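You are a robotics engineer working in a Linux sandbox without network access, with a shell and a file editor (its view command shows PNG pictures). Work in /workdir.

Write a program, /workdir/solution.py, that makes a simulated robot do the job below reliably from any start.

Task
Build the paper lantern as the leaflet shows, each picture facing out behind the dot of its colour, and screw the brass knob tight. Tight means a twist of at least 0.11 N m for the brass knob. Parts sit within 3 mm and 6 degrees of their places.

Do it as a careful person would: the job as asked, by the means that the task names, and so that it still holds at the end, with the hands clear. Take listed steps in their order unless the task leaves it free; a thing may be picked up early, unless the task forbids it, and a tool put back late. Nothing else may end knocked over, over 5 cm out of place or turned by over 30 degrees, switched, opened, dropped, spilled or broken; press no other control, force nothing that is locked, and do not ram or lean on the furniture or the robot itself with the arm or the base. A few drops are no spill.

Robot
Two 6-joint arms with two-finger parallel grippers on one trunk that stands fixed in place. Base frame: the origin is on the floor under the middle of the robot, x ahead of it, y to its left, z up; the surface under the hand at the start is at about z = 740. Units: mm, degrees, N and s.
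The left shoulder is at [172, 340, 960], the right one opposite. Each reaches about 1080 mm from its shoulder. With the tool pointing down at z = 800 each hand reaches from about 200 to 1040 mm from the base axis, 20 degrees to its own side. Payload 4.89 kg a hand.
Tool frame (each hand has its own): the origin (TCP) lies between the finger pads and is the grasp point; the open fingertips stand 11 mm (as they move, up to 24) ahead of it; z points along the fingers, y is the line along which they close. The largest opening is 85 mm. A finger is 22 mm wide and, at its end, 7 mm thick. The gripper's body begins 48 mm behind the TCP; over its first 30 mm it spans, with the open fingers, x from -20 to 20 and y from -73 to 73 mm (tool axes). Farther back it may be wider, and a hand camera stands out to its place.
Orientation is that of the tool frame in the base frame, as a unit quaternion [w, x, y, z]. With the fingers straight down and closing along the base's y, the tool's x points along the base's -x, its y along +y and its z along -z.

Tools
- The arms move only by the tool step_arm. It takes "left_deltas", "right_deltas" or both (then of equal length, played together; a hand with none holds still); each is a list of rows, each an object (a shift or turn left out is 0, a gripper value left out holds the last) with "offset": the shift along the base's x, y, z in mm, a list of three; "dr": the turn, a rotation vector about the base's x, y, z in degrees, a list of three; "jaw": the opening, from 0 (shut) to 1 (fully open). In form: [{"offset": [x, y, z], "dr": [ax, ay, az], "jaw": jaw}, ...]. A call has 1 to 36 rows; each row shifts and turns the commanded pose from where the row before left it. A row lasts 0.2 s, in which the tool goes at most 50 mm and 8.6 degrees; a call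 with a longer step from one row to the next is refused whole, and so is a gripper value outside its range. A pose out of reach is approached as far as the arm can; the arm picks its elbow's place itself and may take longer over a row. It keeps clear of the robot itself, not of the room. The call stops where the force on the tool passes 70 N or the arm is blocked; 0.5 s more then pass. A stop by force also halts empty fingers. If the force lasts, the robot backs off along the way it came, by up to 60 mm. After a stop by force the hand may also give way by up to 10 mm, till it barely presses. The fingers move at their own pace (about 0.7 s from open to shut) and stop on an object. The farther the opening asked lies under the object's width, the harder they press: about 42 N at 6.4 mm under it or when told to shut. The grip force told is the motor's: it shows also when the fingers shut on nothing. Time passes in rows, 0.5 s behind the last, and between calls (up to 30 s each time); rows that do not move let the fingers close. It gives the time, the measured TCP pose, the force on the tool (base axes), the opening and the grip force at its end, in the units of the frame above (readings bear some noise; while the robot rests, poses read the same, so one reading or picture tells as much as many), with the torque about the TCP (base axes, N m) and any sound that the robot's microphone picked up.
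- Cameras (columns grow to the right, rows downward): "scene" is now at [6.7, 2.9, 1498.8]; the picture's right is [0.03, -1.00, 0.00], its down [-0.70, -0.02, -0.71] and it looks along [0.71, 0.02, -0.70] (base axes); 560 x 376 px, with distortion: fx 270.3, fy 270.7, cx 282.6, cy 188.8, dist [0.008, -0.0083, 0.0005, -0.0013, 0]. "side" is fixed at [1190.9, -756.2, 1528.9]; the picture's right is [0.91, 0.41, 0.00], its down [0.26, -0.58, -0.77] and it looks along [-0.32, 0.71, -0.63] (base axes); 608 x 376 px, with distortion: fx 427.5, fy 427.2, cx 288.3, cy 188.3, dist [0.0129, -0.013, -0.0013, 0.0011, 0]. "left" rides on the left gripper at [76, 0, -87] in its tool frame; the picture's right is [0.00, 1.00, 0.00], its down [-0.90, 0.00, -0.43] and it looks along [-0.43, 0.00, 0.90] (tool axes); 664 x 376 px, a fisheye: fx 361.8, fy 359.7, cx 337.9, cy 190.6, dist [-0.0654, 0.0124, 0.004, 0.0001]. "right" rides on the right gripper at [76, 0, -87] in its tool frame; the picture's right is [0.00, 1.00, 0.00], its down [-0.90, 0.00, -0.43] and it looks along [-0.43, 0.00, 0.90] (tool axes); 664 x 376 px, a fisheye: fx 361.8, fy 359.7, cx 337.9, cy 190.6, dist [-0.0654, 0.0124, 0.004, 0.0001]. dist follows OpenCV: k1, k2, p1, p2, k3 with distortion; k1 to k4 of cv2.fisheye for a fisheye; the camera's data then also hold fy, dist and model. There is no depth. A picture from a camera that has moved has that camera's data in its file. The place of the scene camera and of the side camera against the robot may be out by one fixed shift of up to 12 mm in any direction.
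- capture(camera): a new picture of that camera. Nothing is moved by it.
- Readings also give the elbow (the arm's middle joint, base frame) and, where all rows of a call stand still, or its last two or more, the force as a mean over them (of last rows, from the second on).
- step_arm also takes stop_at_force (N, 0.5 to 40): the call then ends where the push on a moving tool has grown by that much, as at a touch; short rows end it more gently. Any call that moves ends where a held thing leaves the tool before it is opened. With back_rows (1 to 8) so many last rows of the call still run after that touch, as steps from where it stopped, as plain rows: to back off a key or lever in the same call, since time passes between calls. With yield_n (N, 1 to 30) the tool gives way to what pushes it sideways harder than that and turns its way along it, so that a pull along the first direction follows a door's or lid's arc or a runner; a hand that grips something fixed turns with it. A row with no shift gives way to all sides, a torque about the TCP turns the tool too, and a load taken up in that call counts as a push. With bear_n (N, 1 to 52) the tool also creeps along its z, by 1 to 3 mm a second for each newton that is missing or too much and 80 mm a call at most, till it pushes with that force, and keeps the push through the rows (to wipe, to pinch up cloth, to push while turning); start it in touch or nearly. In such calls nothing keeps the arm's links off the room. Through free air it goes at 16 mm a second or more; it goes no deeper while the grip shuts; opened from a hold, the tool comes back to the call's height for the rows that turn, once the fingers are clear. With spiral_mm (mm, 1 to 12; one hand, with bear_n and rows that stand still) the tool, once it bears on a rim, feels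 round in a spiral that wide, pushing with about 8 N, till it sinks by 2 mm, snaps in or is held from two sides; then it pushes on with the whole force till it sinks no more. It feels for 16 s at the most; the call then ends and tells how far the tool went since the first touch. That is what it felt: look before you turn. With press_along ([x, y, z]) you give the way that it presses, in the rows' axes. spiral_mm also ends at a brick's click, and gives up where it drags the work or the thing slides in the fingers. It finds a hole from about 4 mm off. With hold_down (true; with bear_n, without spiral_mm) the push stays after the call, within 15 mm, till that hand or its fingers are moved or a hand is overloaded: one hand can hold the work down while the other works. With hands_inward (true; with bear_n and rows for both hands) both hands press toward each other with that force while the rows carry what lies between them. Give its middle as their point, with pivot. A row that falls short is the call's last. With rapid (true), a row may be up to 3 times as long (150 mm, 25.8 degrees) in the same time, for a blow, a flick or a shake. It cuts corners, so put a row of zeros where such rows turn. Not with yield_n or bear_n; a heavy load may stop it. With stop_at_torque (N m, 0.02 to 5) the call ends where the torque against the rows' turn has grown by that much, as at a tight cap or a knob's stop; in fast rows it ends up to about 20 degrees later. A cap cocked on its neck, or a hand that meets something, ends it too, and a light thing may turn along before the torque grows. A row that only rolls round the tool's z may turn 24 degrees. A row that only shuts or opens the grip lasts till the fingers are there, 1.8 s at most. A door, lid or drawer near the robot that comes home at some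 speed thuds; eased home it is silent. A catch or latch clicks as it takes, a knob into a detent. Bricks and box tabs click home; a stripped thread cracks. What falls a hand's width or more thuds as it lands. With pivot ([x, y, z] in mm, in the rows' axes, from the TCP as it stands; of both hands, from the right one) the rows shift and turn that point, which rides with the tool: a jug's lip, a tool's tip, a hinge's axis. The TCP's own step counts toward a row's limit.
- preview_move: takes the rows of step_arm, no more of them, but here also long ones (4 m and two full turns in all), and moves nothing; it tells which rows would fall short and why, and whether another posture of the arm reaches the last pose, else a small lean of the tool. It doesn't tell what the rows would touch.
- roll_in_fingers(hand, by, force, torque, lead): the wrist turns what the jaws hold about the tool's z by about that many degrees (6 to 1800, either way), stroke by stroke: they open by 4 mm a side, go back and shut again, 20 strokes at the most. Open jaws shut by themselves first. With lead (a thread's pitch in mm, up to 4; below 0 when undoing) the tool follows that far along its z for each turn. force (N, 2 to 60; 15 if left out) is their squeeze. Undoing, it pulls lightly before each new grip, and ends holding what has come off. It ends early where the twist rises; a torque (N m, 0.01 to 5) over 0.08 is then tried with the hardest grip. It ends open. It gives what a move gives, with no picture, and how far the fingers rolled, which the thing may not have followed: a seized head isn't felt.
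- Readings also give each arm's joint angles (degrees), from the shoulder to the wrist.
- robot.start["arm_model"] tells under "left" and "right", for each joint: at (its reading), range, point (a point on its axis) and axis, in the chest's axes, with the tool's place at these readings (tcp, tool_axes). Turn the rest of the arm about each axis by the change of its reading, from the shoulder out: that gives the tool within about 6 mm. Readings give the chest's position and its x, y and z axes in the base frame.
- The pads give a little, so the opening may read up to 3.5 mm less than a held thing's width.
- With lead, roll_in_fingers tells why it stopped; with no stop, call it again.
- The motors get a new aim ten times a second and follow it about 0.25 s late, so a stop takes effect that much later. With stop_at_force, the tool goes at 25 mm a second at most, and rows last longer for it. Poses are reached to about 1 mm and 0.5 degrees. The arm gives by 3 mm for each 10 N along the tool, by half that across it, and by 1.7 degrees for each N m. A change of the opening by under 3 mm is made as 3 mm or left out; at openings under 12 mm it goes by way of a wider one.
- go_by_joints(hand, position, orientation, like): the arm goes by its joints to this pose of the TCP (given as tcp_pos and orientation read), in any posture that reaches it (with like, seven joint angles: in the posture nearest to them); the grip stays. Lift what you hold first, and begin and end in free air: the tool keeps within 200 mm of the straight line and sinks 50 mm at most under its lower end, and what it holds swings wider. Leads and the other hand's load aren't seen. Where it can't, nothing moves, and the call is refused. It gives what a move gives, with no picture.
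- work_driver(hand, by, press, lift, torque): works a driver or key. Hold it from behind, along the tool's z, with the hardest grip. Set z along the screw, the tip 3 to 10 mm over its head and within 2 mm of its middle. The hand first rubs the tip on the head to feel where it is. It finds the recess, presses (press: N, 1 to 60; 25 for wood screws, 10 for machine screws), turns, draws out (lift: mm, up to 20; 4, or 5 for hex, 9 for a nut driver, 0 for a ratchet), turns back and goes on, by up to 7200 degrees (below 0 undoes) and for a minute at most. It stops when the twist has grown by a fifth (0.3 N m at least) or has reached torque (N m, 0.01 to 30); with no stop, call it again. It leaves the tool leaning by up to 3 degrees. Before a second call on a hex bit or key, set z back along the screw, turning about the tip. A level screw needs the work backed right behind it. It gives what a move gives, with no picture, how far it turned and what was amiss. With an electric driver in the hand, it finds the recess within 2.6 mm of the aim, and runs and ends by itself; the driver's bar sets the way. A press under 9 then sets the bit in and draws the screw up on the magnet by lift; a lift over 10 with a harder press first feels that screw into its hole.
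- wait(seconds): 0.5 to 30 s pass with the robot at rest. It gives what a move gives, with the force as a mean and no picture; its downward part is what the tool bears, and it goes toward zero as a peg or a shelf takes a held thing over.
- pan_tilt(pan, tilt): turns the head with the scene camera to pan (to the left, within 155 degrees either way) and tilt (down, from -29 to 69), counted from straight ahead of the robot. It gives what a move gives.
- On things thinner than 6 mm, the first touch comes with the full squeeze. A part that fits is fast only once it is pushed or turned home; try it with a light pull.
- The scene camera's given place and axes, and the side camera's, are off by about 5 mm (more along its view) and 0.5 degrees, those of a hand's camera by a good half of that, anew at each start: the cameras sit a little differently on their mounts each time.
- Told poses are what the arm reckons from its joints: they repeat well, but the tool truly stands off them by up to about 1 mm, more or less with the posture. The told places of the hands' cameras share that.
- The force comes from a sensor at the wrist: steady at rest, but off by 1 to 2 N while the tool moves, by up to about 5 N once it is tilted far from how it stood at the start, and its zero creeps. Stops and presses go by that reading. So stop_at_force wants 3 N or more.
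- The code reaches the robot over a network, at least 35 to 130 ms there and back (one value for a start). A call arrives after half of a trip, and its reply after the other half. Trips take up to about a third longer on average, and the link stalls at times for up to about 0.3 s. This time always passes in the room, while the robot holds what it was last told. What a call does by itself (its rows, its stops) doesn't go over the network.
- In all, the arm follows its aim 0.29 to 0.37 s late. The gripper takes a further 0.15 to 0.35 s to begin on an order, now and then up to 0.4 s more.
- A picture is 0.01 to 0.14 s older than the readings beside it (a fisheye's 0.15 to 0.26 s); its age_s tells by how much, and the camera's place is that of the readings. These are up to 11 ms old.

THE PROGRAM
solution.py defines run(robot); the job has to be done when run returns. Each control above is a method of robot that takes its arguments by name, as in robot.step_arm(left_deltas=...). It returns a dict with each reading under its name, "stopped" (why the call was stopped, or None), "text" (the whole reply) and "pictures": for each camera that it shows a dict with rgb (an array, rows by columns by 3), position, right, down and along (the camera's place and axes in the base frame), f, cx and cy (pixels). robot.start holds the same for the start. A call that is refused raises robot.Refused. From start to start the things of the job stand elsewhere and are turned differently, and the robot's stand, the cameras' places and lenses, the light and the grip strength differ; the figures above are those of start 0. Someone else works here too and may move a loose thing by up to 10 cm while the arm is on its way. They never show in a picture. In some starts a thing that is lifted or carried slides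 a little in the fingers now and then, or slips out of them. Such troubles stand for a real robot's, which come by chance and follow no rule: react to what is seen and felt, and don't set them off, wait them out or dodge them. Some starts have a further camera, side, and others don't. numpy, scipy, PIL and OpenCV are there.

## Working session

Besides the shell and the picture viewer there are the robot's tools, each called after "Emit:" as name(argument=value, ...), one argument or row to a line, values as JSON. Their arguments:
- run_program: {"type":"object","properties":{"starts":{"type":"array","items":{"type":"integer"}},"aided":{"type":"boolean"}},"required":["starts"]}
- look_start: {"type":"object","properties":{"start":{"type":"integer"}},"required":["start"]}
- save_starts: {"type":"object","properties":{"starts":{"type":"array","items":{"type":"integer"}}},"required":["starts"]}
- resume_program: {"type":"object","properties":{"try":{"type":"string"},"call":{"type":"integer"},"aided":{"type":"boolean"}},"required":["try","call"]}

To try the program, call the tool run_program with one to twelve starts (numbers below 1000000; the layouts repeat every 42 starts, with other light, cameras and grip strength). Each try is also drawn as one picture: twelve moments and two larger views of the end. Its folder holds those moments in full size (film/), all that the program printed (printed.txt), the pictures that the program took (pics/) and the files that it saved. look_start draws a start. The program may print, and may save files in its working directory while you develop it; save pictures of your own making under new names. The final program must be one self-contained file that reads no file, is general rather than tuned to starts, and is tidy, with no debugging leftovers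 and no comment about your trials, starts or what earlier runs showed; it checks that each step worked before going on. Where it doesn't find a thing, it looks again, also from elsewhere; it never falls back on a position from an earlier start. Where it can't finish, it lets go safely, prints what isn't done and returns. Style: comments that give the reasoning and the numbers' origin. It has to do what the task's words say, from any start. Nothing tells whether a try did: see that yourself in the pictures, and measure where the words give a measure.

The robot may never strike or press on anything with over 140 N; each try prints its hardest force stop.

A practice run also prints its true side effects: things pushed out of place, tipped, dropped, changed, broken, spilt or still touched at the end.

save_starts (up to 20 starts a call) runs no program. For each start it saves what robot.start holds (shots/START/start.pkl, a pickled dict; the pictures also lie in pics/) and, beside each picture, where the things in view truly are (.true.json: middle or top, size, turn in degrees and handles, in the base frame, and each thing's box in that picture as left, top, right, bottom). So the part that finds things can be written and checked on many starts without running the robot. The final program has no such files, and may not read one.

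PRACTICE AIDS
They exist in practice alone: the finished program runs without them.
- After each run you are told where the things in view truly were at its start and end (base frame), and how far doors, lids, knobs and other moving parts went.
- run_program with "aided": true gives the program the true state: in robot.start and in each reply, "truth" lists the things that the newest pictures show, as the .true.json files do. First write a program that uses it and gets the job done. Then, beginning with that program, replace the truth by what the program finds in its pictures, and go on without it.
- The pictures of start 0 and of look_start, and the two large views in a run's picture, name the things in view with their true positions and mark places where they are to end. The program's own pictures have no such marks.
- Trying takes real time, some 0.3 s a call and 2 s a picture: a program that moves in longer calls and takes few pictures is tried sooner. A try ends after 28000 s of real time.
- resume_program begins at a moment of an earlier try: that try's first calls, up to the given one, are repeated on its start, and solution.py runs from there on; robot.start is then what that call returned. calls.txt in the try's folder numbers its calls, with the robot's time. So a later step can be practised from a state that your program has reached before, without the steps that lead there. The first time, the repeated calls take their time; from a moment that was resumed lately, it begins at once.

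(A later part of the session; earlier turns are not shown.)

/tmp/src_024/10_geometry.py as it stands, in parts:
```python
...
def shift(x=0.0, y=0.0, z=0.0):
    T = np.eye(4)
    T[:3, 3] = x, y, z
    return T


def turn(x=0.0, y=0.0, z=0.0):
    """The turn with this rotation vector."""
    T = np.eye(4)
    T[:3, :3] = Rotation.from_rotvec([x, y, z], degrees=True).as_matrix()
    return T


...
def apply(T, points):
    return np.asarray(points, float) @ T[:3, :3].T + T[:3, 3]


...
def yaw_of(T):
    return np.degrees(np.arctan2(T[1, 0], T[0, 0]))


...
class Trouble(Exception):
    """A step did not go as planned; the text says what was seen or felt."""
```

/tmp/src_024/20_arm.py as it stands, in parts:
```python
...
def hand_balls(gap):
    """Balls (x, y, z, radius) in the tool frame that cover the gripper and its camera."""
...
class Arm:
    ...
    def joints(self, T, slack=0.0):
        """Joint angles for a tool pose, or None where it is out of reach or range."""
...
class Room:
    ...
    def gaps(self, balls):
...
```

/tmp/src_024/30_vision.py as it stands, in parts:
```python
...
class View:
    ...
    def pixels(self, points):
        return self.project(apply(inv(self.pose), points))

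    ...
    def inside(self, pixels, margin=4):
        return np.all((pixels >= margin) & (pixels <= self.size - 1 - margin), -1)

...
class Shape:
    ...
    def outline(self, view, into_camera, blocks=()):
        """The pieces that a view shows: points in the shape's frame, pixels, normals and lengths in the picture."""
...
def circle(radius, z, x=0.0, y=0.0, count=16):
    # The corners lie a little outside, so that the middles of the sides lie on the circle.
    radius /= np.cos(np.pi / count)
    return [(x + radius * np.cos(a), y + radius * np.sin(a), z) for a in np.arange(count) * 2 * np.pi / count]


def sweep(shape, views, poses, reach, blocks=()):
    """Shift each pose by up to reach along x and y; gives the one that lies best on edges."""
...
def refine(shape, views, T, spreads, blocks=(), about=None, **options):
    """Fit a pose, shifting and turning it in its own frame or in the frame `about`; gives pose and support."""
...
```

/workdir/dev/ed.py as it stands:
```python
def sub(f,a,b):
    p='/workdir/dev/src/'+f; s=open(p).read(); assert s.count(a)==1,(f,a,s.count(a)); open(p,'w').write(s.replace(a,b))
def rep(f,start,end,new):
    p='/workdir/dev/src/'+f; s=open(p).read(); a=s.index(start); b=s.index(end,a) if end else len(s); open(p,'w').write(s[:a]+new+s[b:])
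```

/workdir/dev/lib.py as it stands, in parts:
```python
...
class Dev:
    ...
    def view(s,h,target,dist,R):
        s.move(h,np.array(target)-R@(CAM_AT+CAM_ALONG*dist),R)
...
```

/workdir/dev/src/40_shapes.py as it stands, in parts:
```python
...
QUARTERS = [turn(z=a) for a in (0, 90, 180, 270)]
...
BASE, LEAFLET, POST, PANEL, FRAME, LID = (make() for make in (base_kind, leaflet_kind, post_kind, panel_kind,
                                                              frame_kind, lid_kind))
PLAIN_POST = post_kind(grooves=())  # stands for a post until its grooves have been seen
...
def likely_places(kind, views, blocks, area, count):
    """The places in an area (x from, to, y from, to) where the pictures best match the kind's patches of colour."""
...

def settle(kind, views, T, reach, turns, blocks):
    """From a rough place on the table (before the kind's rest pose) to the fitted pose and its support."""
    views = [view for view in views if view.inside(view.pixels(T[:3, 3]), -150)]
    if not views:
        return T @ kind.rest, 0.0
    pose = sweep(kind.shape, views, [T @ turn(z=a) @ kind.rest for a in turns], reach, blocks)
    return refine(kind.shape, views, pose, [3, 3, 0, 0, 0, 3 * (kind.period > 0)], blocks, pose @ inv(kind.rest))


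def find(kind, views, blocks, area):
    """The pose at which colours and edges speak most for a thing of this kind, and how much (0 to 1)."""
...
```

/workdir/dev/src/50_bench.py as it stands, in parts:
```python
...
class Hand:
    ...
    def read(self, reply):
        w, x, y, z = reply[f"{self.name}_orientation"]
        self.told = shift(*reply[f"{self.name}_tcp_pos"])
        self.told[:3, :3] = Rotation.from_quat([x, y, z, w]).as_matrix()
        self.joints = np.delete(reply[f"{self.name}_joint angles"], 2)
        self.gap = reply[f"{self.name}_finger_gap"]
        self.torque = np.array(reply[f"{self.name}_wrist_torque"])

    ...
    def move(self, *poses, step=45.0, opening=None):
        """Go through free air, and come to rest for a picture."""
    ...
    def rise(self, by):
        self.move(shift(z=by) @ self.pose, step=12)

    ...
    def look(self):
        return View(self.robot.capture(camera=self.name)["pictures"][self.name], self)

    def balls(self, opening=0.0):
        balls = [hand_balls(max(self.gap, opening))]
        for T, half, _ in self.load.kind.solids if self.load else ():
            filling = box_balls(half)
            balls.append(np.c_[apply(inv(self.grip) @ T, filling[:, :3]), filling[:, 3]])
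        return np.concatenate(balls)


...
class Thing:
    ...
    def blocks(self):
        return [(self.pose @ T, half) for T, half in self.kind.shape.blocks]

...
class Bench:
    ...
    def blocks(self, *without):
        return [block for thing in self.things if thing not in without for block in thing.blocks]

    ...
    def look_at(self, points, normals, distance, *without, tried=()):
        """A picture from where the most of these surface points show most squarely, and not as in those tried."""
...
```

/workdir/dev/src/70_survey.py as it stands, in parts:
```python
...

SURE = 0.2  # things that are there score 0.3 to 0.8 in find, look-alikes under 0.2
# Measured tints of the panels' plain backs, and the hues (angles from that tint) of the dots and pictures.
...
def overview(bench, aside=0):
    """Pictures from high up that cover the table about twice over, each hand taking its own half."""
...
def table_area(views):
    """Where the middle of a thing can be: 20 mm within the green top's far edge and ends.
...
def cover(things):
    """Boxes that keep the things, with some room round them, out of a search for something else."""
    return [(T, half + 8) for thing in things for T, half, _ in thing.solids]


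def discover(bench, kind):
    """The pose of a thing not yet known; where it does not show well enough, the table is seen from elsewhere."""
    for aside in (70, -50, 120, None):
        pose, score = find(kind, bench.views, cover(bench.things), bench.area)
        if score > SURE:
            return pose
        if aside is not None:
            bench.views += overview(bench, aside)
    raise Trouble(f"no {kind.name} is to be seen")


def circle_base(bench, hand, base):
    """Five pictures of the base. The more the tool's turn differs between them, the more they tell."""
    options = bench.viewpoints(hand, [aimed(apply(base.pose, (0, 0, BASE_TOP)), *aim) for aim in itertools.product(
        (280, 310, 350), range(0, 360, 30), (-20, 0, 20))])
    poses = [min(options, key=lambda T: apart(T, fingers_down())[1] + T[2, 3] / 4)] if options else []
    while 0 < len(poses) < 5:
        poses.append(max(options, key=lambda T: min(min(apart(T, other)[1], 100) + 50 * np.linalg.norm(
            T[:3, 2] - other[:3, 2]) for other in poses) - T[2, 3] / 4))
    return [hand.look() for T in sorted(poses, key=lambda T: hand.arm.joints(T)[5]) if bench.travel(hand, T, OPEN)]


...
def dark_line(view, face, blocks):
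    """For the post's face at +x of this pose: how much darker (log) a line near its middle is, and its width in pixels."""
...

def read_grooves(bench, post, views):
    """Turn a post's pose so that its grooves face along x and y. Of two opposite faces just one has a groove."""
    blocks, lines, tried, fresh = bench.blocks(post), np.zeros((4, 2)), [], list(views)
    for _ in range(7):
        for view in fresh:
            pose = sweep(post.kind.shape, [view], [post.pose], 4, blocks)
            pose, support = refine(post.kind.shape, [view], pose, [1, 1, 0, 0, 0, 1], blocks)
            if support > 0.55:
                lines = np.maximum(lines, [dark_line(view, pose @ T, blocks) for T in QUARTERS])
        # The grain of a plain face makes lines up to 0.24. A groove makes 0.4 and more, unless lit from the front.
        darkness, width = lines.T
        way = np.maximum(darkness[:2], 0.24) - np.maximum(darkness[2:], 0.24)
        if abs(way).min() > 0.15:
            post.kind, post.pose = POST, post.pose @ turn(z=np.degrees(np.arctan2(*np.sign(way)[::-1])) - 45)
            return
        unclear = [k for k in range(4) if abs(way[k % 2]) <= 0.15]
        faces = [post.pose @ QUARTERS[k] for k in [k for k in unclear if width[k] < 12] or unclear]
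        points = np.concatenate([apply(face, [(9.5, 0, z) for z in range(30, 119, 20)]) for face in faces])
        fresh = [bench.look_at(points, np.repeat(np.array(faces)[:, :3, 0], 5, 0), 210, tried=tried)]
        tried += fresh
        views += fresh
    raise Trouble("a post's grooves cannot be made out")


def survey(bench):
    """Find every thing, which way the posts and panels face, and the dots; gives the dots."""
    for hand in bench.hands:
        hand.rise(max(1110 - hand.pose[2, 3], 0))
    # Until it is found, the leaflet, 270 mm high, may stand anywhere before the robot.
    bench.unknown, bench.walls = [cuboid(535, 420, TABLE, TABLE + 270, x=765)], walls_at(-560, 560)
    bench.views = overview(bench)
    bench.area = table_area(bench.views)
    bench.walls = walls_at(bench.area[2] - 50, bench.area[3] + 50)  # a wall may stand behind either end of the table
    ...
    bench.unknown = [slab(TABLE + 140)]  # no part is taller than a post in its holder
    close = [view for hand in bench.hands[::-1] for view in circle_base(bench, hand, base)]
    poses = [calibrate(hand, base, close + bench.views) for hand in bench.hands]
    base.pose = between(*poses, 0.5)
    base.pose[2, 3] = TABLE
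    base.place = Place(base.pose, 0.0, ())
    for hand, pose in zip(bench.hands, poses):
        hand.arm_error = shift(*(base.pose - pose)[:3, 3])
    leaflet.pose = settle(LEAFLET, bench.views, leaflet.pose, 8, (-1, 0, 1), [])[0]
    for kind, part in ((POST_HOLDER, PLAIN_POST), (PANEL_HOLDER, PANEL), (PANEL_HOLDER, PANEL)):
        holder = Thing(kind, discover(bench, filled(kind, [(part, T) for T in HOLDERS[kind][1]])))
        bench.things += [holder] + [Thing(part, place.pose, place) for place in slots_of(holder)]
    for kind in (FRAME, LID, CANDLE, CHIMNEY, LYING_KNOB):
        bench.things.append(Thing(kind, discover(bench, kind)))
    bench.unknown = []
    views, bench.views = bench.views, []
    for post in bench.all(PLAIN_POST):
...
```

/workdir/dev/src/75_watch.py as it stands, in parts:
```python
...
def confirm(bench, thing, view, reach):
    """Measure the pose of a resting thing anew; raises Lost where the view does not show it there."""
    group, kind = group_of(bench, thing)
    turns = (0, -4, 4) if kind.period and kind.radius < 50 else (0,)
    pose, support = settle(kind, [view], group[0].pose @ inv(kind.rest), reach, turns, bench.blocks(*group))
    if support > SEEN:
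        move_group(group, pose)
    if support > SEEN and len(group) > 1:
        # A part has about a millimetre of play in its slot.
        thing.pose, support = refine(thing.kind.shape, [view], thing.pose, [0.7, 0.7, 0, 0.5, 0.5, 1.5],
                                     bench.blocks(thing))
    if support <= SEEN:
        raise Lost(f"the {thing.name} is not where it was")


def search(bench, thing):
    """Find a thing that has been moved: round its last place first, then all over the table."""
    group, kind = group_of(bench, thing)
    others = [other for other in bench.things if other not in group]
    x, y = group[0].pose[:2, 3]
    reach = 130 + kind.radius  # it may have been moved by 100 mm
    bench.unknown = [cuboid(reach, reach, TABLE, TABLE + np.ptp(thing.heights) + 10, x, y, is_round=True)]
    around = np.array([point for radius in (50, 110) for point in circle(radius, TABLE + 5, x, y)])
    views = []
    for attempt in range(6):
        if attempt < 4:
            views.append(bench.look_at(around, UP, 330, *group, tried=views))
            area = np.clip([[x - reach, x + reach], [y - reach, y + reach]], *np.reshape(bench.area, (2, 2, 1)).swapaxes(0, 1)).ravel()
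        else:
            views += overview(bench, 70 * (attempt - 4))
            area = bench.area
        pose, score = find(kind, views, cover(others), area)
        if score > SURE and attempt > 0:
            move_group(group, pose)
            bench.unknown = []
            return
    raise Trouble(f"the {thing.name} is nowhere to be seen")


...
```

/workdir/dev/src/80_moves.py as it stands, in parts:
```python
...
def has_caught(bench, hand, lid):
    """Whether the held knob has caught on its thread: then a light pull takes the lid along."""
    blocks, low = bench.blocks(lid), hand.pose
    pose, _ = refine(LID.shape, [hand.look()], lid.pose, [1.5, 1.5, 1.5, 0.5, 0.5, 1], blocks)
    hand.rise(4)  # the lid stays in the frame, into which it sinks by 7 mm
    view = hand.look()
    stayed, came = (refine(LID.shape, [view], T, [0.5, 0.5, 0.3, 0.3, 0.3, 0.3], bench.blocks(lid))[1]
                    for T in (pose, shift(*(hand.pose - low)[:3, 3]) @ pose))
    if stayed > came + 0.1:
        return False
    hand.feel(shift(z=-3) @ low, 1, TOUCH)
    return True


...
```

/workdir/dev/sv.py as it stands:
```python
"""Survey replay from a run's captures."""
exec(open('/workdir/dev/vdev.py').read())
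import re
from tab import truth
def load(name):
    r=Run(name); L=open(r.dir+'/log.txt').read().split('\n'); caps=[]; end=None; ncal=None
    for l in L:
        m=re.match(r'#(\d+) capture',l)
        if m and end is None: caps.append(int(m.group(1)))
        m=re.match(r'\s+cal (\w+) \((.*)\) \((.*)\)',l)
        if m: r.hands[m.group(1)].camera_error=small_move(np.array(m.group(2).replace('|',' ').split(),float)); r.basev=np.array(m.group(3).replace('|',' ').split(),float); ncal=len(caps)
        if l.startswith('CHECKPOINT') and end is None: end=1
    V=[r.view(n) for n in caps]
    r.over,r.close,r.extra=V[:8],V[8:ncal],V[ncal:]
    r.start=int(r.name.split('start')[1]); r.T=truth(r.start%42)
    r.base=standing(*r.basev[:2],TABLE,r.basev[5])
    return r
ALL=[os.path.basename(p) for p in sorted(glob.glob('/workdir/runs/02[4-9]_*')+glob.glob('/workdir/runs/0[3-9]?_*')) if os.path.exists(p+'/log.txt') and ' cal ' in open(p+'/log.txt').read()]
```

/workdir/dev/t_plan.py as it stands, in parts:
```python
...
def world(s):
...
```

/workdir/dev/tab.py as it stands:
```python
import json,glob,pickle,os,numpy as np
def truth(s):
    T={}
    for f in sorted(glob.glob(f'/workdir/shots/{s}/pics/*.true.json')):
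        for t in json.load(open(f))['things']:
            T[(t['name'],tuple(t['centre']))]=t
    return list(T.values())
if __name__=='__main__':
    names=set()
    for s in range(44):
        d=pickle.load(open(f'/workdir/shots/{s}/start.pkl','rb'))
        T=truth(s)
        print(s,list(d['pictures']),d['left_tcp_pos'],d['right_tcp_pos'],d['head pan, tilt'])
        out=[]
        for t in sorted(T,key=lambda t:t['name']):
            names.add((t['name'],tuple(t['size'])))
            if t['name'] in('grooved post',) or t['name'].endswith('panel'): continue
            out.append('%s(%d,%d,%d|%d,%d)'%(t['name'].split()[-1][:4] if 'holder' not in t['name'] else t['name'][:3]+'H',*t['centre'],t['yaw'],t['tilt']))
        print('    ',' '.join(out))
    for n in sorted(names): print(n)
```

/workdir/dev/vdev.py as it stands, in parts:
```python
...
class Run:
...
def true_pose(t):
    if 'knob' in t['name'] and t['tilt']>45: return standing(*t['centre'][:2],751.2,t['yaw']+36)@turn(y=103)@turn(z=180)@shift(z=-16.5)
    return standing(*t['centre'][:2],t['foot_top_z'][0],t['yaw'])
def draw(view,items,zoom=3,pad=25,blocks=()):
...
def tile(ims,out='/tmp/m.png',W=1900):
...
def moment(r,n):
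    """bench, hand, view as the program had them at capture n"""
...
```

```bash
cd /workdir/dev; cat > /tmp/a.py <<'E'
exec(open('/workdir/dev/sv.py').read())
ims=[]
for name in ALL:
    r=load(name); area=table_area(r.over); B=[Thing(BASE,r.base)]
    p,s=find(LEAFLET,r.over,cover(B),area); q,s2=settle(LEAFLET,r.over,p,8,(-1,0,1),[])
    t=[t for t in r.T if t['name']=='leaflet']
    print(r.start,p[:2,3],'%.1f %.2f'%(yaw_of(p),s),q[:2,3],'%.1f %.2f'%(yaw_of(q),s2),t and (t[0]['centre'][:2],t[0]['yaw']),flush=True)
    if r.start in(1017,397): ims+=[draw(v,[(LEAFLET.shape,q)],0.9,900) for v in r.over if len(LEAFLET.shape.outline(v,inv(v.pose)@q)[0])>10]
tile(ims)
E
python3 /tmp/a.py
```

```text
254 [339.89  -4.41] 89.7 0.50 [339.89  -4.42] 89.7 0.90 ([340.0, -5.0], 90.0)
299 [445.37  35.62] 87.3 0.48 [445.37  35.62] 87.3 0.81 ([446.0, 35.0], 87.0)
349 [498.21  81.47] 86.7 0.47 [498.22  81.5 ] 86.7 0.75 ([498.0, 81.0], 87.0)
397 [466.02 -61.11] 93.6 0.29 [466.01 -61.12] 93.6 0.50 ([461.0, -2.0], 94.0)
446 [490.52  46.96] 93.6 0.35 [490.53  46.95] 93.6 0.65 ([491.0, 47.0], 94.0)
491 [494.44 -86.86] 91.4 0.55 [494.44 -86.87] 91.4 0.90 ([494.0, -87.0], 91.0)
535 [499.35 -47.55] 91.8 0.50 [499.37 -47.56] 91.8 0.77 ([500.0, -48.0], 92.0)
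585 [ 436.39 -110.62] 87.9 0.47 [ 436.39 -110.61] 87.9 0.79 ([436.0, -111.0], 88.0)
1008 [523.81 -43.35] 87.4 0.46 [523.81 -43.38] 87.4 0.75 ([524.0, -43.0], 87.0)
1009 [401.09 -84.95] 89.8 0.45 [401.09 -84.95] 89.8 0.84 ([401.0, -86.0], 90.0)
1011 [ 412.59 -120.97] 93.1 0.46 [ 412.6  -120.97] 93.1 0.81 ([412.0, -121.0], 93.0)
1012 [399.54  55.53] 87.5 0.44 [399.61  55.2 ] 87.3 0.76 ([398.0, 56.0], 87.0)
1014 [398.15 -60.39] 94.8 0.44 [398.16 -60.36] 94.8 0.78 ([397.0, -61.0], 95.0)
1015 [ 415.65 -113.04] 92.1 0.46 [ 415.66 -113.04] 92.1 0.78 ([416.0, -113.0], 92.0)
1016 [496.34 -42.73] 102.8 0.34 [496.34 -42.71] 102.8 0.56 []
1017 [ 478.65 -230.13] 90.5 0.23 [ 477.41 -230.9 ] 90.1 0.42 ([478.0, -176.0], 90.0)
```

View /tmp/m.png

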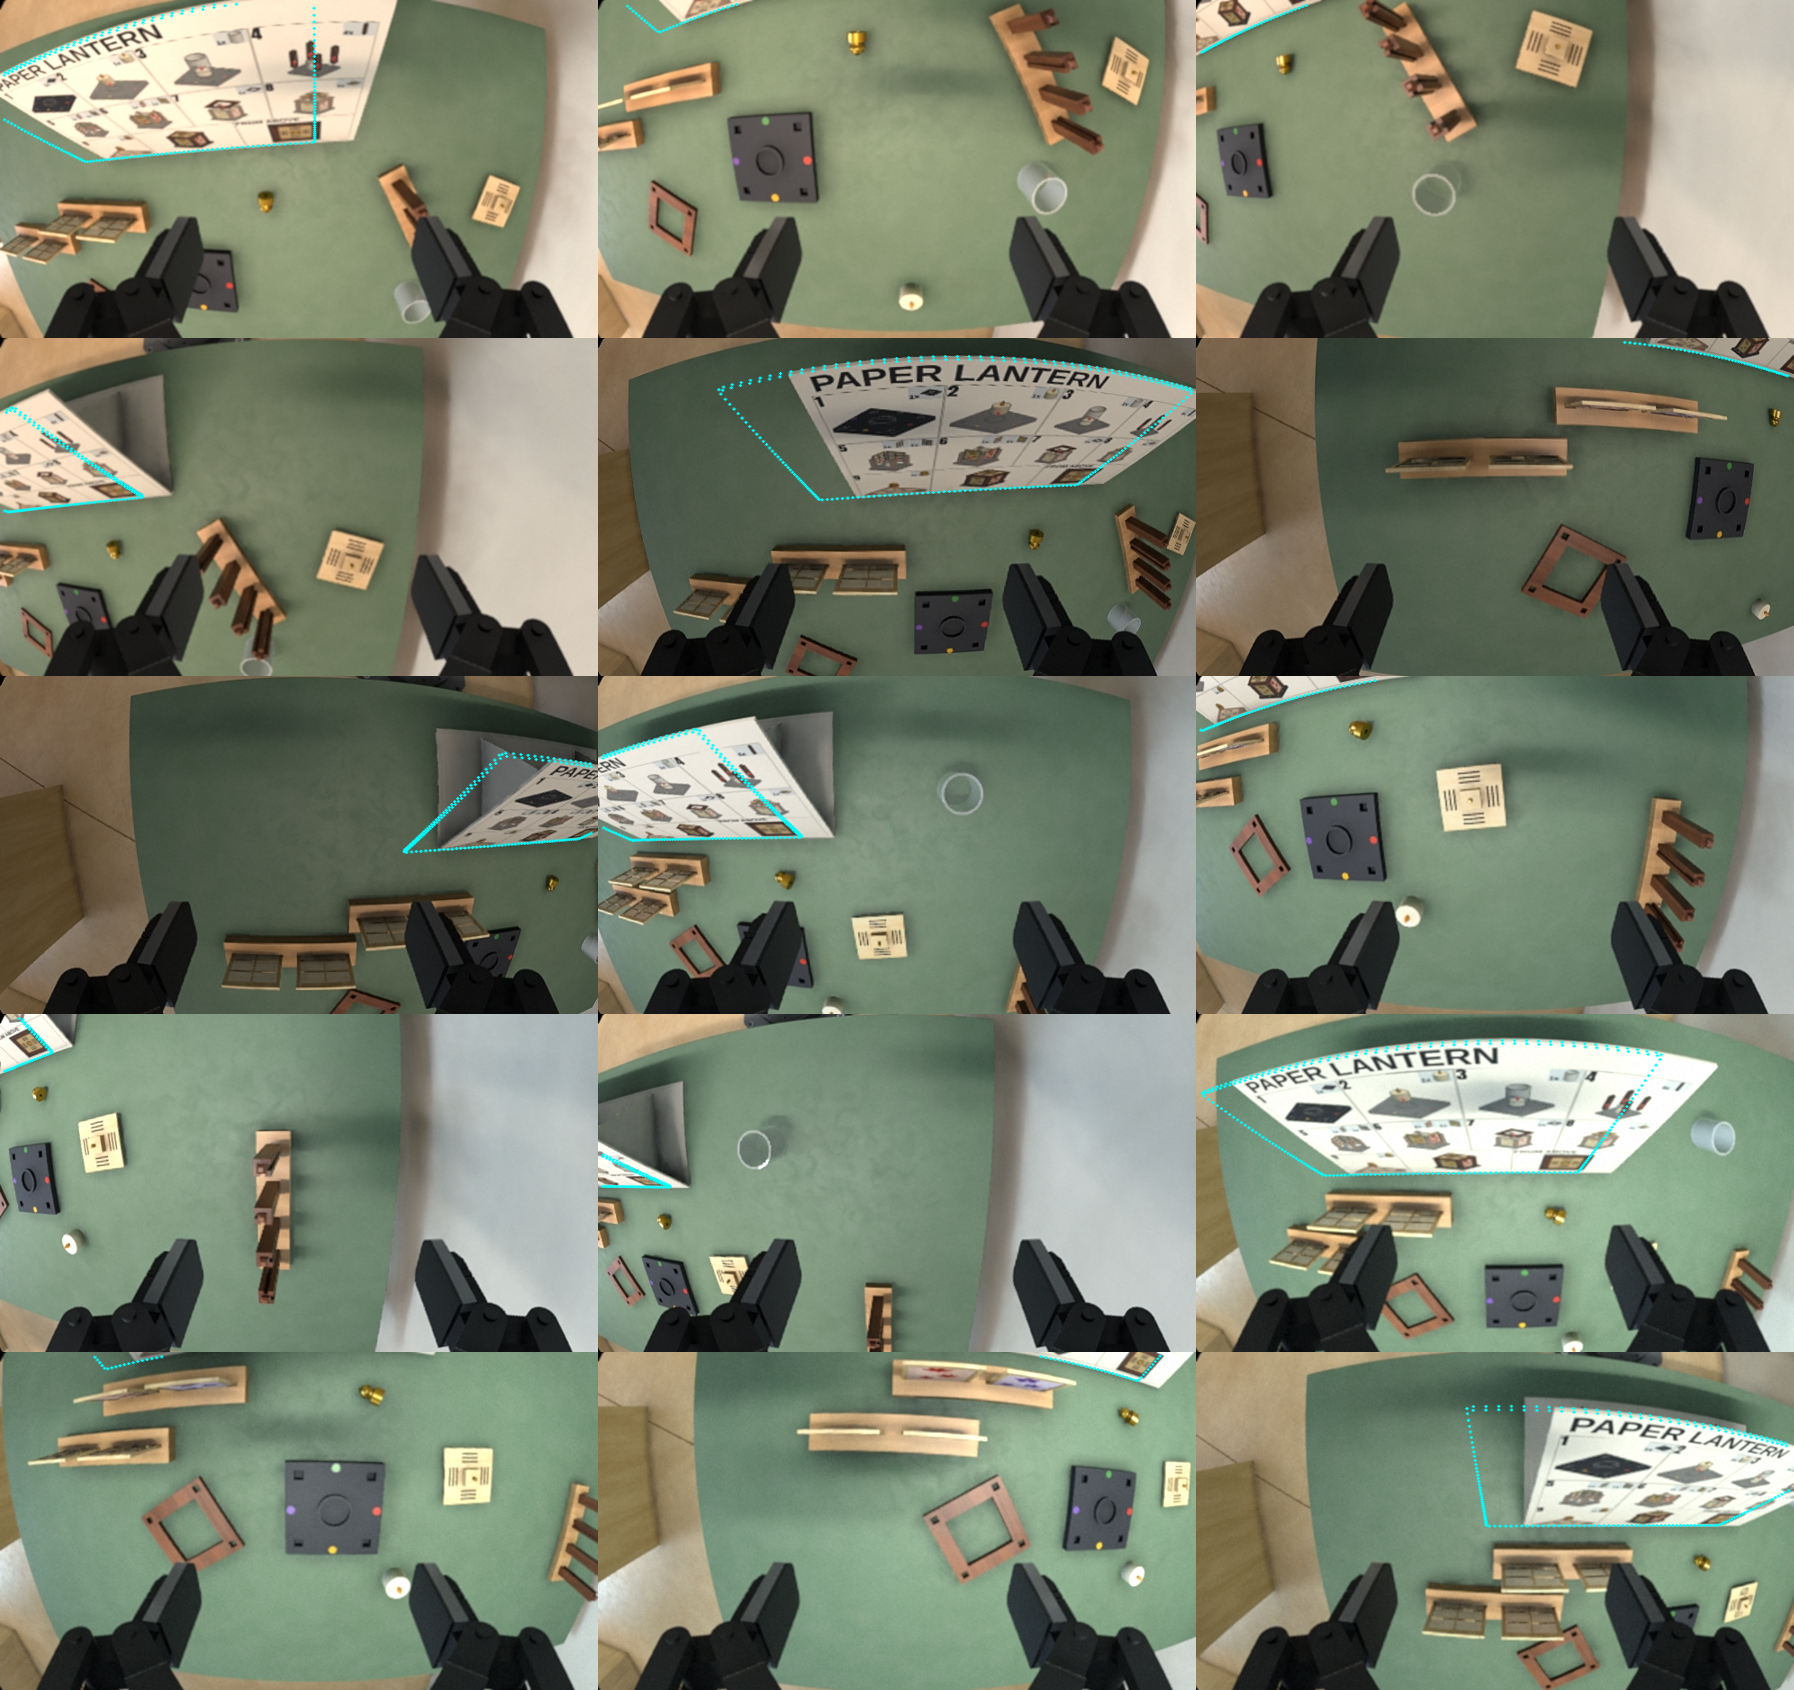

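```bash
cd /workdir/dev; python3 - <<'E'
from ed import *
rep('40_shapes.py','def settle',None,'''def settle(kind, views, guesses, reach, blocks):
    """From rough places on the table (before the kind's rest pose) to the fitted pose and its support."""
    views = [view for view in views if view.inside(view.pixels(guesses[0][:3, 3]), -150)]
    if not views:
        return guesses[0] @ kind.rest, 0.0
    pose = sweep(kind.shape, views, [T @ kind.rest for T in guesses], reach, blocks)
    return refine(kind.shape, views, pose, [3, 3, 0, 0, 0, 3 * (kind.period > 0)], blocks, pose @ inv(kind.rest))


def find(kind, views, blocks, area):
    """The pose at which colours and edges speak most for a thing of this kind, and how much (0 to 1)."""
    turns = [0] if not kind.period else range(0, 360, 15) if kind.radius < 35 else (0, -1.5, 1.5, -3, 3)
    slides = (0, -45, 45, -90, 90) if kind is LEAFLET else (0,)  # its colour says little about where it ends
    places = likely_places(kind, views, blocks, area, 5)
    best = places[0][0], 0.0
    for T, colour in places:
        if colour > max(best[1], 0.08):
            guesses = [T @ shift(x) @ turn(z=a) for x in slides for a in turns]
            pose, support = settle(kind, views, guesses, 6 + 0.12 * kind.radius, blocks)
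            best = max(best, (pose, colour * support), key=lambda option: option[1])
    return best
''')
sub('70_survey.py','settle(LEAFLET, bench.views, leaflet.pose, 8, (-1, 0, 1), [])','settle(LEAFLET, bench.views, [leaflet.pose @ turn(z=a) for a in (0, -1, 1)], 8, [])')
sub('75_watch.py','''    pose, support = settle(kind, [view], group[0].pose @ inv(kind.rest), reach, turns, bench.blocks(*group))
''','''    guesses = [group[0].pose @ inv(kind.rest) @ turn(z=a) for a in turns]
    pose, support = settle(kind, [view], guesses, reach, bench.blocks(*group))
''')
E
cat > /tmp/a.py <<'E'
exec(open('/workdir/dev/sv.py').read())
for name in ALL:
    r=load(name); area=table_area(r.over); B=[Thing(BASE,r.base)]; t0=time.time()
    p,s=find(LEAFLET,r.over,cover(B),area)
    t=[t for t in r.T if t['name']=='leaflet']
    print(r.start,np.round(p[:2,3]),'%.1f %.2f'%(yaw_of(p),s),t and (t[0]['centre'][:2],t[0]['yaw']),'%.1f'%(time.time()-t0),end=' | ',flush=True)
E
cat > /tmp/b.py <<'E'
exec(open('/workdir/dev/sv.py').read())
rows=[]
for name in ALL:
    r=load(name); P=[Thing(POST,true_pose(t)) for t in r.T if t['name'].endswith('post')]
    for i,p in enumerate(P):
        bl=[b for q in P if q is not p for b in q.blocks]
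        for v in r.over+r.extra:
            if not v.inside(v.pixels(p.pose[:3,3]),-100): continue
            pose=sweep(PLAIN_POST.shape,[v],[p.pose],4,bl); pose,su=refine(PLAIN_POST.shape,[v],pose,[1,1,0,0,0,1],bl)
            if su>.55:
                for k,T in enumerate(QUARTERS):
                    d,w=dark_line(v,pose@T,bl)
                    if w: rows.append((r.start,i,k,v.n,k<2,d,w))
R=np.array(rows); np.save('/tmp/gr.npy',R)
for lo,hi in ((0,5),(5,8),(8,12),(12,18),(18,25),(25,99)):
    for g in (1,0):
        d=R[(R[:,4]==g)&(R[:,6]>=lo)&(R[:,6]<hi),5]
        if len(d): print(lo,hi,'groove' if g else 'plain ',len(d),np.percentile(d,[0,5,25,50,75,95,100]))
E
export OMP_NUM_THREADS=1; python3 /tmp/a.py > /tmp/f0 & python3 /tmp/b.py; wait; cat /tmp/f0
```

```text
0 5 groove 95 [-0.03 -0.02 -0.    0.02  0.21  0.5   0.72]
0 5 plain  128 [-0.03 -0.02 -0.01  0.    0.02  0.14  0.24]
5 8 groove 53 [0.03 0.22 0.32 0.53 0.72 1.01 1.05]
5 8 plain  89 [-0.    0.01  0.04  0.07  0.1   0.16  0.22]
8 12 groove 88 [0.08 0.22 0.44 0.65 0.93 1.53 1.7 ]
8 12 plain  134 [-0.    0.01  0.04  0.08  0.11  0.19  0.43]
12 18 groove 83 [0.13 0.26 0.65 0.94 1.34 1.71 1.77]
12 18 plain  54 [0.   0.01 0.02 0.05 0.08 0.13 0.23]
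18 25 groove 37 [0.54 0.58 0.8  0.91 1.16 1.27 1.44]
18 25 plain  47 [0.   0.01 0.02 0.04 0.08 0.11 0.11]
25 99 groove 14 [0.45 0.62 0.84 1.02 1.13 1.28 1.35]
25 99 plain  15 [0.01 0.01 0.02 0.05 0.08 0.1  0.11]
254 [340.  -4.] 89.7 0.50 ([340.0, -5.0], 90.0) 1.7 | 299 [445.  36.] 87.3 0.48 ([446.0, 35.0], 87.0) 2.2 | 349 [498.  81.] 86.7 0.47 ([498.0, 81.0], 87.0) 3.0 | 397 [462.  -3.] 93.7 0.39 ([461.0, -2.0], 94.0) 2.6 | 446 [491.  47.] 93.6 0.35 ([491.0, 47.0], 94.0) 2.9 | 491 [494. -87.] 91.4 0.55 ([494.0, -87.0], 91.0) 2.2 | 535 [499. -48.] 91.8 0.50 ([500.0, -48.0], 92.0) 2.6 | 585 [ 436. -111.] 87.9 0.47 ([436.0, -111.0], 88.0) 2.3 | 1008 [524. -43.] 87.4 0.46 ([524.0, -43.0], 87.0) 2.7 | 1009 [401. -85.] 89.8 0.45 ([401.0, -86.0], 90.0) 2.2 | 1011 [ 413. -121.] 93.1 0.46 ([412.0, -121.0], 93.0) 2.3 | 1012 [400.  56.] 87.5 0.44 ([398.0, 56.0], 87.0) 2.3 | 1014 [398. -60.] 94.8 0.44 ([397.0, -61.0], 95.0) 2.0 | 1015 [ 416. -113.] 92.1 0.46 ([416.0, -113.0], 92.0) 2.5 | 1016 [496. -43.] 102.8 0.34 [] 2.9 | 1017 [ 478. -175.] 89.9 0.35 ([478.0, -176.0], 90.0) 3.0 | 
```

```bash
cd /workdir/dev; python3 - <<'E'
from ed import *
rep('70_survey.py','def read_grooves','def survey','''def read_grooves(bench, post, views):
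    """Turn a post's pose so that its grooves face along x and y. Of two opposite faces just one has a groove."""
    blocks, votes, tried, fresh = bench.blocks(post), np.zeros(4), [], list(views)
    while True:
        for view in fresh:
            pose = sweep(post.kind.shape, [view], [post.pose], 4, blocks)
            pose, support = refine(post.kind.shape, [view], pose, [1, 1, 0, 0, 0, 1], blocks)
            if support > 0.55:
                # Grain makes lines up to 0.24, from close by under 0.15. Most grooves make 0.5 and more.
                darkness, width = np.transpose([dark_line(view, pose @ T, blocks) for T in QUARTERS])
                votes += np.clip((darkness - 0.24) / 0.25, 0, 1) - 0.4 * ((width > 16) & (darkness < 0.15))
        way = votes[:2] - votes[2:]
        if abs(way).min() > 1.1 or len(tried) == 6:
            break
        faces = np.array([post.pose @ T for k, T in enumerate(QUARTERS) if abs(way[k % 2]) <= 1.1])
        points = np.concatenate([apply(face, [(9.5, 0, z) for z in range(30, 119, 20)]) for face in faces])
        fresh = [bench.look_at(points, np.repeat(faces[:, :3, 0], 5, 0), 210, tried=tried)]
        tried += fresh
        views += fresh
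    if abs(way).min() < 0.35:
        raise Trouble("a post's grooves cannot be made out")
    post.kind, post.pose = POST, post.pose @ turn(z=np.degrees(np.arctan2(*np.sign(way)[::-1])) - 45)


''')
sub('80_moves.py','''    blocks, low = bench.blocks(lid), hand.pose
    pose, _ = refine(LID.shape, [hand.look()], lid.pose, [1.5, 1.5, 1.5, 0.5, 0.5, 1], blocks)''','''    low = hand.pose
    pose, _ = refine(LID.shape, [hand.look()], lid.pose, [1.5, 1.5, 1.5, 0.5, 0.5, 1], bench.blocks(lid))''')
sub('80_moves.py','''[0.5, 0.5, 0.3, 0.3, 0.3, 0.3], bench.blocks(lid))[1]''','''[0.5, 0.5, 0.3, 0.3, 0.3, 0.3], bench.blocks(lid), reaches=[1.5])[1]''')
E
cat > /tmp/b.py <<'E'
exec(open('/workdir/dev/sv.py').read())
R=np.load('/tmp/gr.npy'); print(R[(R[:,4]==0)&(R[:,5]>.22)]); print(R[(R[:,4]==1)&(R[:,5]<.3)&(R[:,6]>12)])
for name in sorted(glob.glob('/workdir/runs/025_*')):
    L=open(name+'/log.txt').read().split('\n')
    for i,l in enumerate(L):
        if 'caught' in l:
            ns=[int(re.match(r'#(\d+)',x).group(1)) for x in L[i-6:i] if 'capture' in x]; r=Run(os.path.basename(name))
            b,h,v=moment(r,ns[0]); lid=b.all(LID)[0]; low=h.pose.copy(); h.load.pose=h.pose@inv(h.grip)
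            pose,_=refine(LID.shape,[v],lid.pose,[1.5,1.5,1.5,.5,.5,1],b.blocks(lid))
            b,h,v=moment(r,ns[1]); lid=b.all(LID)[0]; h.load.pose=h.pose@inv(h.grip)
            print(name[-4:],(h.pose-low)[:3,3],np.round([refine(LID.shape,[v],T,[.5,.5,.3,.3,.3,.3],b.blocks(lid),reaches=[1.5])[1] for T in (pose,shift(*(h.pose-low)[:3,3])@pose)],2))
r=load('025_start1016'); q,s=find(LEAFLET,r.over,[],table_area(r.over))
tile([draw(v,[(LEAFLET.shape,q)],0.9,900) for v in r.over if len(LEAFLET.shape.outline(v,inv(v.pose)@q)[0])>60])
E
python3 /tmp/b.py
```

```text
[[ 349.      1.      2.     14.      0.      0.22    3.46]
 [ 446.      1.      2.     14.      0.      0.24    4.88]
 [ 446.      2.      3.     11.      0.      0.29   10.46]
 [ 535.      1.      2.      9.      0.      0.23   13.1 ]
 [ 535.      3.      2.     11.      0.      0.43   10.27]
 [1009.      1.      3.     14.      0.      0.26    8.17]
 [1012.      3.      3.      5.      0.      0.23    9.41]
 [1016.      1.      2.     11.      0.      0.26   10.57]]
[[ 254.      2.      1.      9.      1.      0.13   13.55]
 [ 349.      0.      1.      9.      1.      0.18   13.81]
 [ 349.      3.      0.      9.      1.      0.26   14.12]
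 [1012.      3.      0.      9.      1.      0.26   12.88]
 [1015.      1.      1.      9.      1.      0.24   13.51]]
1008 [0.2 0.  3.5] [0.55 0.89]
1009 [0.2 0.3 3.7] [0.57 0.83]
1011 [-0.1  0.4  3.9] [0.52 0.84]
1014 [0.8 0.2 0.4] [0.86 0.88]
1016 [ 0.3 -0.1  4. ] [0.45 0.87]
1017 [-0.1 -0.1  3.8] [0.38 0.88]
```

View /tmp/m.png

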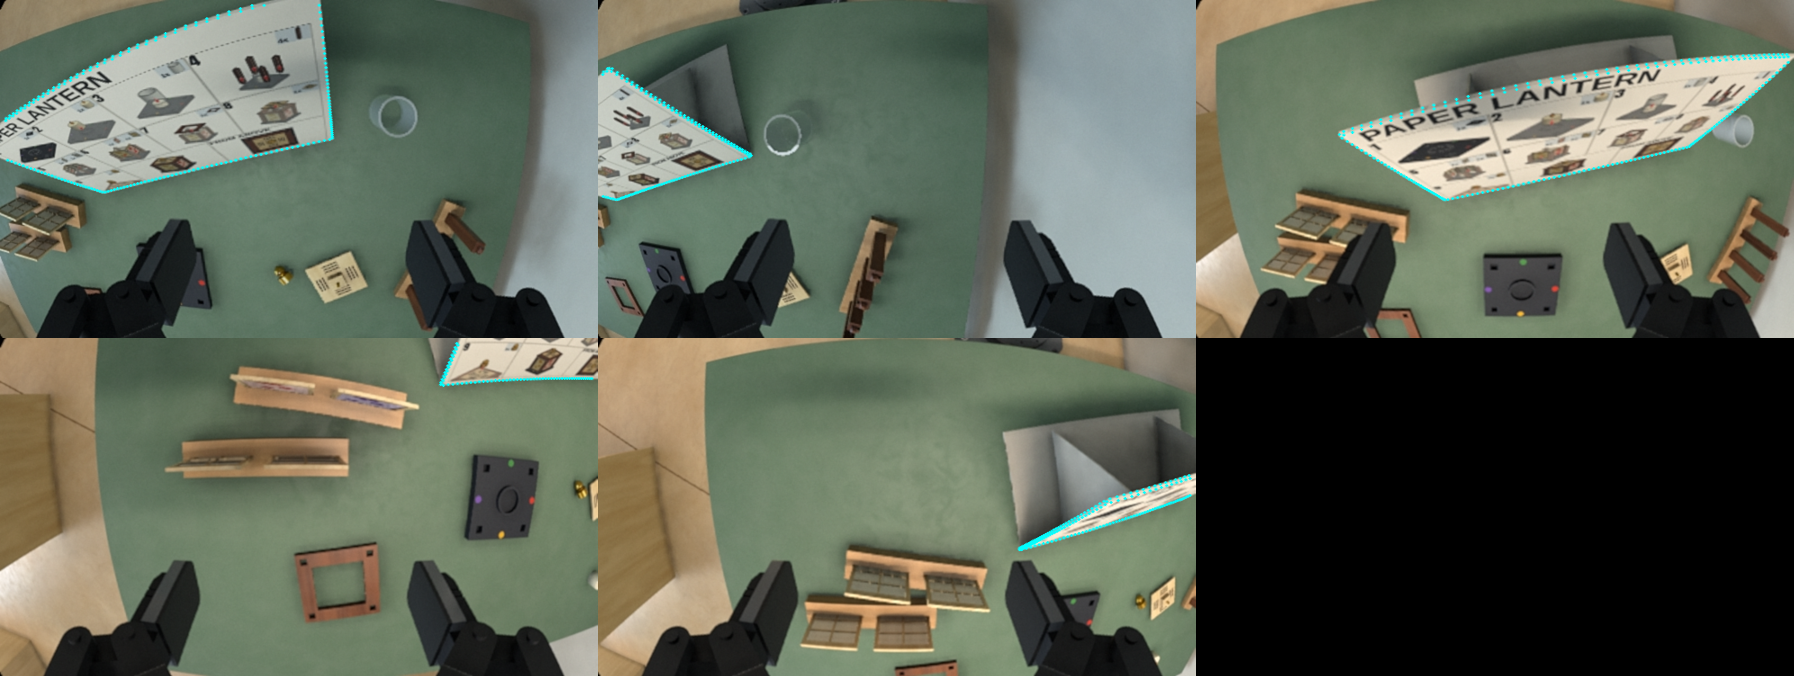

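```bash
cd /workdir; grep -v 'tip err' runs/025_start1014/log.txt | cut -c1-190 | grep -B14 -A8 caught;  for s in 1008 1011 1014 1016 1017; do grep -v 'tip err' runs/025_start$s/log.txt | tail -32 | head -29 | grep ' 1 rows\|=1 rows' | sed 's/.*T\[[^,]*,[^,]*, \([-0-9.]*\)\].*/\1/' | tr '\n' ' '; echo; done
```

```text
#295 t=648  left_deltas=10 rows -> [741.9, -86.4, 968.4] F[-1.1, -0.8, -1.2] T[-0.01, -0.08, 0.24] gap 24.4/21.5  
#296 capture left
   lantern (0.0 0.0 0.0|0.0 0.0 0.0) sup 0.00
   grip knob (0.2 0.0 -2.9|-0.2 0.1 -0.0) sup 0.39 0.69 T[brass d[-0.5 -0.5 -1.3] yaw 128.0/119 tilt 0/0.2]
   follow lid True moved (0.3 0.3 0.1|0.0 0.0 0.2) off (-0.2 0.4 0.4|-0.1 0.0 0.0) sup 0.81 0.81 T[lantern d[-0.5  0.2  0.4] yaw 180.0/90 tilt 0/0.1]
#297 t=651  left_deltas=9 rows stop_at_force=4.0 -> [741.9, -85.7, 930.3] F[-0.6, -1.1, -1.2] T[0.0, -0.05, 0.21] gap 24.4/21.5  
#298 t=652  left_deltas=4 rows stop_at_force=4.0 -> [741.7, -85.9, 928.1] F[-1.3, -1.2, -1.2] T[-0.01, -0.07, 0.3] gap 24.4/21.7  
#299 t=655  left_deltas=10 rows stop_at_force=4.0 -> [741.8, -85.6, 920.6] F[-0.7, -1.1, 2.4] T[-0.04, -0.09, 0.22] gap 24.4/22.1  
#300 t=656  left_deltas=3 rows stop_at_force=6.0 -> [741.8, -85.5, 920.6] F[-0.6, -1.0, 6.1] T[-0.08, -0.23, 0.22] gap 24.4/21.7  
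#301 t=658  left_deltas=3 rows stop_at_force=6.0 -> [742.0, -85.5, 920.5] F[-0.9, -1.4, 8.6] T[-0.2, -0.19, 0.24] gap 24.4/22.0  
#302 capture left
#303 t=659  left_deltas=3 rows -> [742.8, -85.3, 920.9] F[-1.4, -1.3, 0.7] T[-0.07, -0.15, 0.21] gap 24.4/21.3  
#304 capture left
#305 t=661  left_deltas=5 rows stop_at_force=4.0 -> [742.0, -85.5, 920.8] F[-0.7, -1.0, -0.1] T[-0.15, -0.15, 0.2] gap 24.4/21.4 stopped in row 5 (left hand): TOUCH 
   caught True sup 0.87 0.89 0.89
#306 t=663  left_deltas=1 rows -> [742.0, -85.5, 920.8] F[-1.1, -0.8, -0.7] T[-0.06, -0.1, 0.24] gap 43.2/0.0  
#307 t=664  left_deltas=6 rows -> [741.9, -85.6, 966.9] F[-0.8, -1.1, -1.1] T[-0.11, -0.12, 0.21] gap 43.2/0.1  
#308 capture left
   lantern (-0.0 0.0 0.0|0.0 0.0 0.0) sup 0.00
   follow lid True moved (0.9 0.1 0.1|0.0 -0.1 0.2) off (0.7 0.6 0.5|-0.1 -0.1 0.2) sup 0.92 0.93 T[lantern d[-0.7  1.1  0.5] yaw -180.0/90 tilt 0/0.1]
   follow knob True moved (0.8 0.0 0.1|0.0 -0.1 -0.0) off (0.8 0.0 0.1|0.0 -0.1 -0.0) sup 0.73 0.73 T[brass d[-0.5  1.  -0.4] yaw 129.0/120 tilt 0/0.1]
#309 t=666  left_deltas=1 rows -> [742.0, -85.6, 966.9] F[-0.9, -1.1, -0.8] T[-0.06, -0.09, 0.21] gap 43.2/0.1  
CHECKPOINT 309
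-0.01 -0.02 0.0 -0.03 0.01 0.1 0.11 0.11 0.1 0.12 0.13 0.14 0.13 0.14 0.16 0.17 0.18 0.18 0.19 0.19 0.19 0.18 0.19 0.24 
0.0 0.04 0.07 0.14 0.18 0.18 0.18 0.17 0.19 0.21 0.21 0.19 0.18 0.17 0.18 0.16 0.15 0.09 0.1 0.13 0.17 0.21 0.2 0.21 0.19 0.22 0.2 0.23 0.29 
0.0 0.0 0.0 0.04 0.07 0.1 0.1 0.1 0.12 0.13 0.15 0.14 0.15 0.16 0.16 0.17 0.17 0.18 0.18 0.17 0.18 0.19 0.21 0.19 0.19 0.16 0.16 0.15 0.16 
0.01 0.0 0.0 0.0 0.04 0.11 0.12 0.12 0.13 0.15 0.15 0.16 0.17 0.18 0.17 0.19 0.2 0.2 0.19 0.2 0.2 0.2 0.21 0.32 
0.01 0.01 0.02 0.0 0.05 0.11 0.13 0.14 0.14 0.14 0.16 0.16 0.18 0.17 0.18 0.2 0.21 0.21 0.19 0.21 0.2 0.2 0.32 
```

```bash
cd /workdir/dev; python3 - <<'E'
from ed import *
sub('80_moves.py','''    hand.rise(4)  # the lid stays in the frame, into which it sinks by 7 mm
''','''    # The lid stays in the frame, into which it sinks by 7 mm. The first move may only take the push off.
    for _ in range(2):
        hand.move(shift(z=4) @ low)
''')
sub('70_survey.py','SURE = 0.2  # things that are there score 0.3 to 0.8 in find, look-alikes under 0.2','SURE = 0.27  # things that are well seen score 0.3 to 0.8 in find, look-alikes up to 0.2')
rep('70_survey.py','def discover','def circle_base','''def near(bench, pose, reach):
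    """The part of the table's area that lies within reach of a pose."""
    low, high = np.reshape(bench.area, (2, 2)).T
    return np.clip(pose[:2, 3] + [[-reach], [reach]], low, high).T.ravel()


def discover(bench, kind):
    """The pose of a thing not yet known. What shows faintly is looked at from nearer, then the table from elsewhere."""
    for attempt, aside in enumerate((-50, 70, 120, None)):
        pose, score = find(kind, bench.views, cover(bench.things), bench.area)
        if 0.08 < score < SURE and kind is not LEAFLET:
            view = bench.look_at(np.array(circle(kind.radius + 20, TABLE + 10, *pose[:2, 3])), UP, 250 + kind.radius)
            pose, score = find(kind, [view], cover(bench.things), near(bench, pose, 40))
        if score > SURE - 0.02 * attempt:
            return pose
        if aside is not None:
            bench.views += overview(bench, aside)
    raise Trouble(f"no {kind.name} is to be seen")


''')
sub('75_watch.py','np.clip([[x - reach, x + reach], [y - reach, y + reach]], *np.reshape(bench.area, (2, 2, 1)).swapaxes(0, 1)).ravel()','near(bench, group[0].pose, reach)')
E
cat > /tmp/r.py <<'E'
__name__='x'
exec(open('/workdir/dev/t_plan.py').read())
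for s,K in ((35,CANDLE),(12,FRAME),(40,FRAME)):
    b,dots=world(s); t=b.all(K)[0]; L=b.all(LEAFLET)[0]
    print('layout',s,'thing',t.pose[:2,3],round(yaw_of(t.pose)),'base',b.things[0].pose[:2,3],'leaflet',L.pose[:2,3],round(yaw_of(L.pose)))
    print('  ',[(o.name[:6],*np.round(o.pose[:2,3]).astype(int).tolist()) for o in b.things if o.kind not in (POST,PANEL)])
    for h in b.hands:
        room=b.room(h,t); res=[]
        for g in K.grips:
            T=t.pose@g.pose; q=h.arm.joints(T)
            if q is None: continue
            B=h.arm.balls([q],hand_balls(K.opening)); G=room.gaps(B)[0]; big=B[0,:,3]>20
            res.append((G[big].min(),np.flatnonzero(big)[G[big].argmin()],G[~big].min(),round(np.degrees(np.arcsin(-g.pose[2,0]))),round(yaw_of(T@turn(y=180))),np.round(q)))
        res.sort(key=lambda r:-r[0])
        for r in res[:4]: print('   ',h.name,'%.1f ball %d fingers %.1f lean %d head %d'%r[:5],r[5])
E
python3 /tmp/r.py
```

```text
layout 35 thing [1044.  -96.] -14 base [900. -50.] leaflet [ 559. -102.] 93
   [('base', 900, -50), ('post h', 936, 416), ('panel ', 714, -383), ('panel ', 874, -465), ('candle', 1044, -96), ('chimne', 650, 390), ('frame', 946, -257), ('lid', 815, 221), ('knob', 852, 115), ('leafle', 559, -102)]
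    right -7.3 ball 11 fingers 19.9 lean 45 head 26 [  7.  78.  38. 159.  77. -13.]
    right -8.1 ball 11 fingers 20.2 lean 40 head 26 [  8.  78.  34. 151.  78. -14.]
    right -11.0 ball 11 fingers 19.6 lean 50 head 26 [  7.  78.  41. 167.  76. -12.]
    right -13.9 ball 11 fingers 19.9 lean 45 head 26 [  8.  79.  35. 158.  77. -13.]
layout 12 thing [1052. -129.] 165 base [850. -50.] leaflet [ 510. -121.] 87
   [('base', 850, -50), ('post h', 860, 360), ('panel ', 681, -366), ('panel ', 934, -441), ('candle', 669, 198), ('chimne', 1014, 144), ('frame', 1052, -129), ('lid', 539, 273), ('knob', 644, -30), ('leafle', 510, -121)]
    right -13.4 ball 11 fingers 5.8 lean -40 head 165 [  11.   75.   42.  154.  106. -159.]
    right -13.4 ball 11 fingers 5.8 lean 40 head -15 [ 11.  75.  42. 154. 106.  21.]
    right -14.7 ball 11 fingers 5.8 lean -35 head 165 [  11.   75.   38.  146.  104. -159.]
    right -14.7 ball 11 fingers 5.8 lean 35 head -15 [ 11.  75.  38. 146. 104.  21.]
layout 40 thing [1065. -238.] 4 base [ 900. -100.] leaflet [531. -86.] 91
   [('base', 900, -100), ('post h', 911, 328), ('panel ', 721, -383), ('panel ', 861, -518), ('candle', 740, 109), ('chimne', 840, 123), ('frame', 1065, -238), ('lid', 649, 219), ('knob', 742, -92), ('leafle', 531, -86)]
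    right 1.6 ball 11 fingers 5.8 lean 35 head 4 [ -1.  73.  44. 152.  87.  -4.]
    right -2.6 ball 26 fingers 5.8 lean 40 head 4 [ -1.  73.  48. 160.  87.  -4.]
    right -6.1 ball 11 fingers 5.8 lean 30 head 4 [ -1.  74.  39. 143.  88.  -4.]
    right -6.8 ball 26 fingers 5.7 lean 45 head 4 [ -1.  73.  51. 169.  86.  -4.]
```

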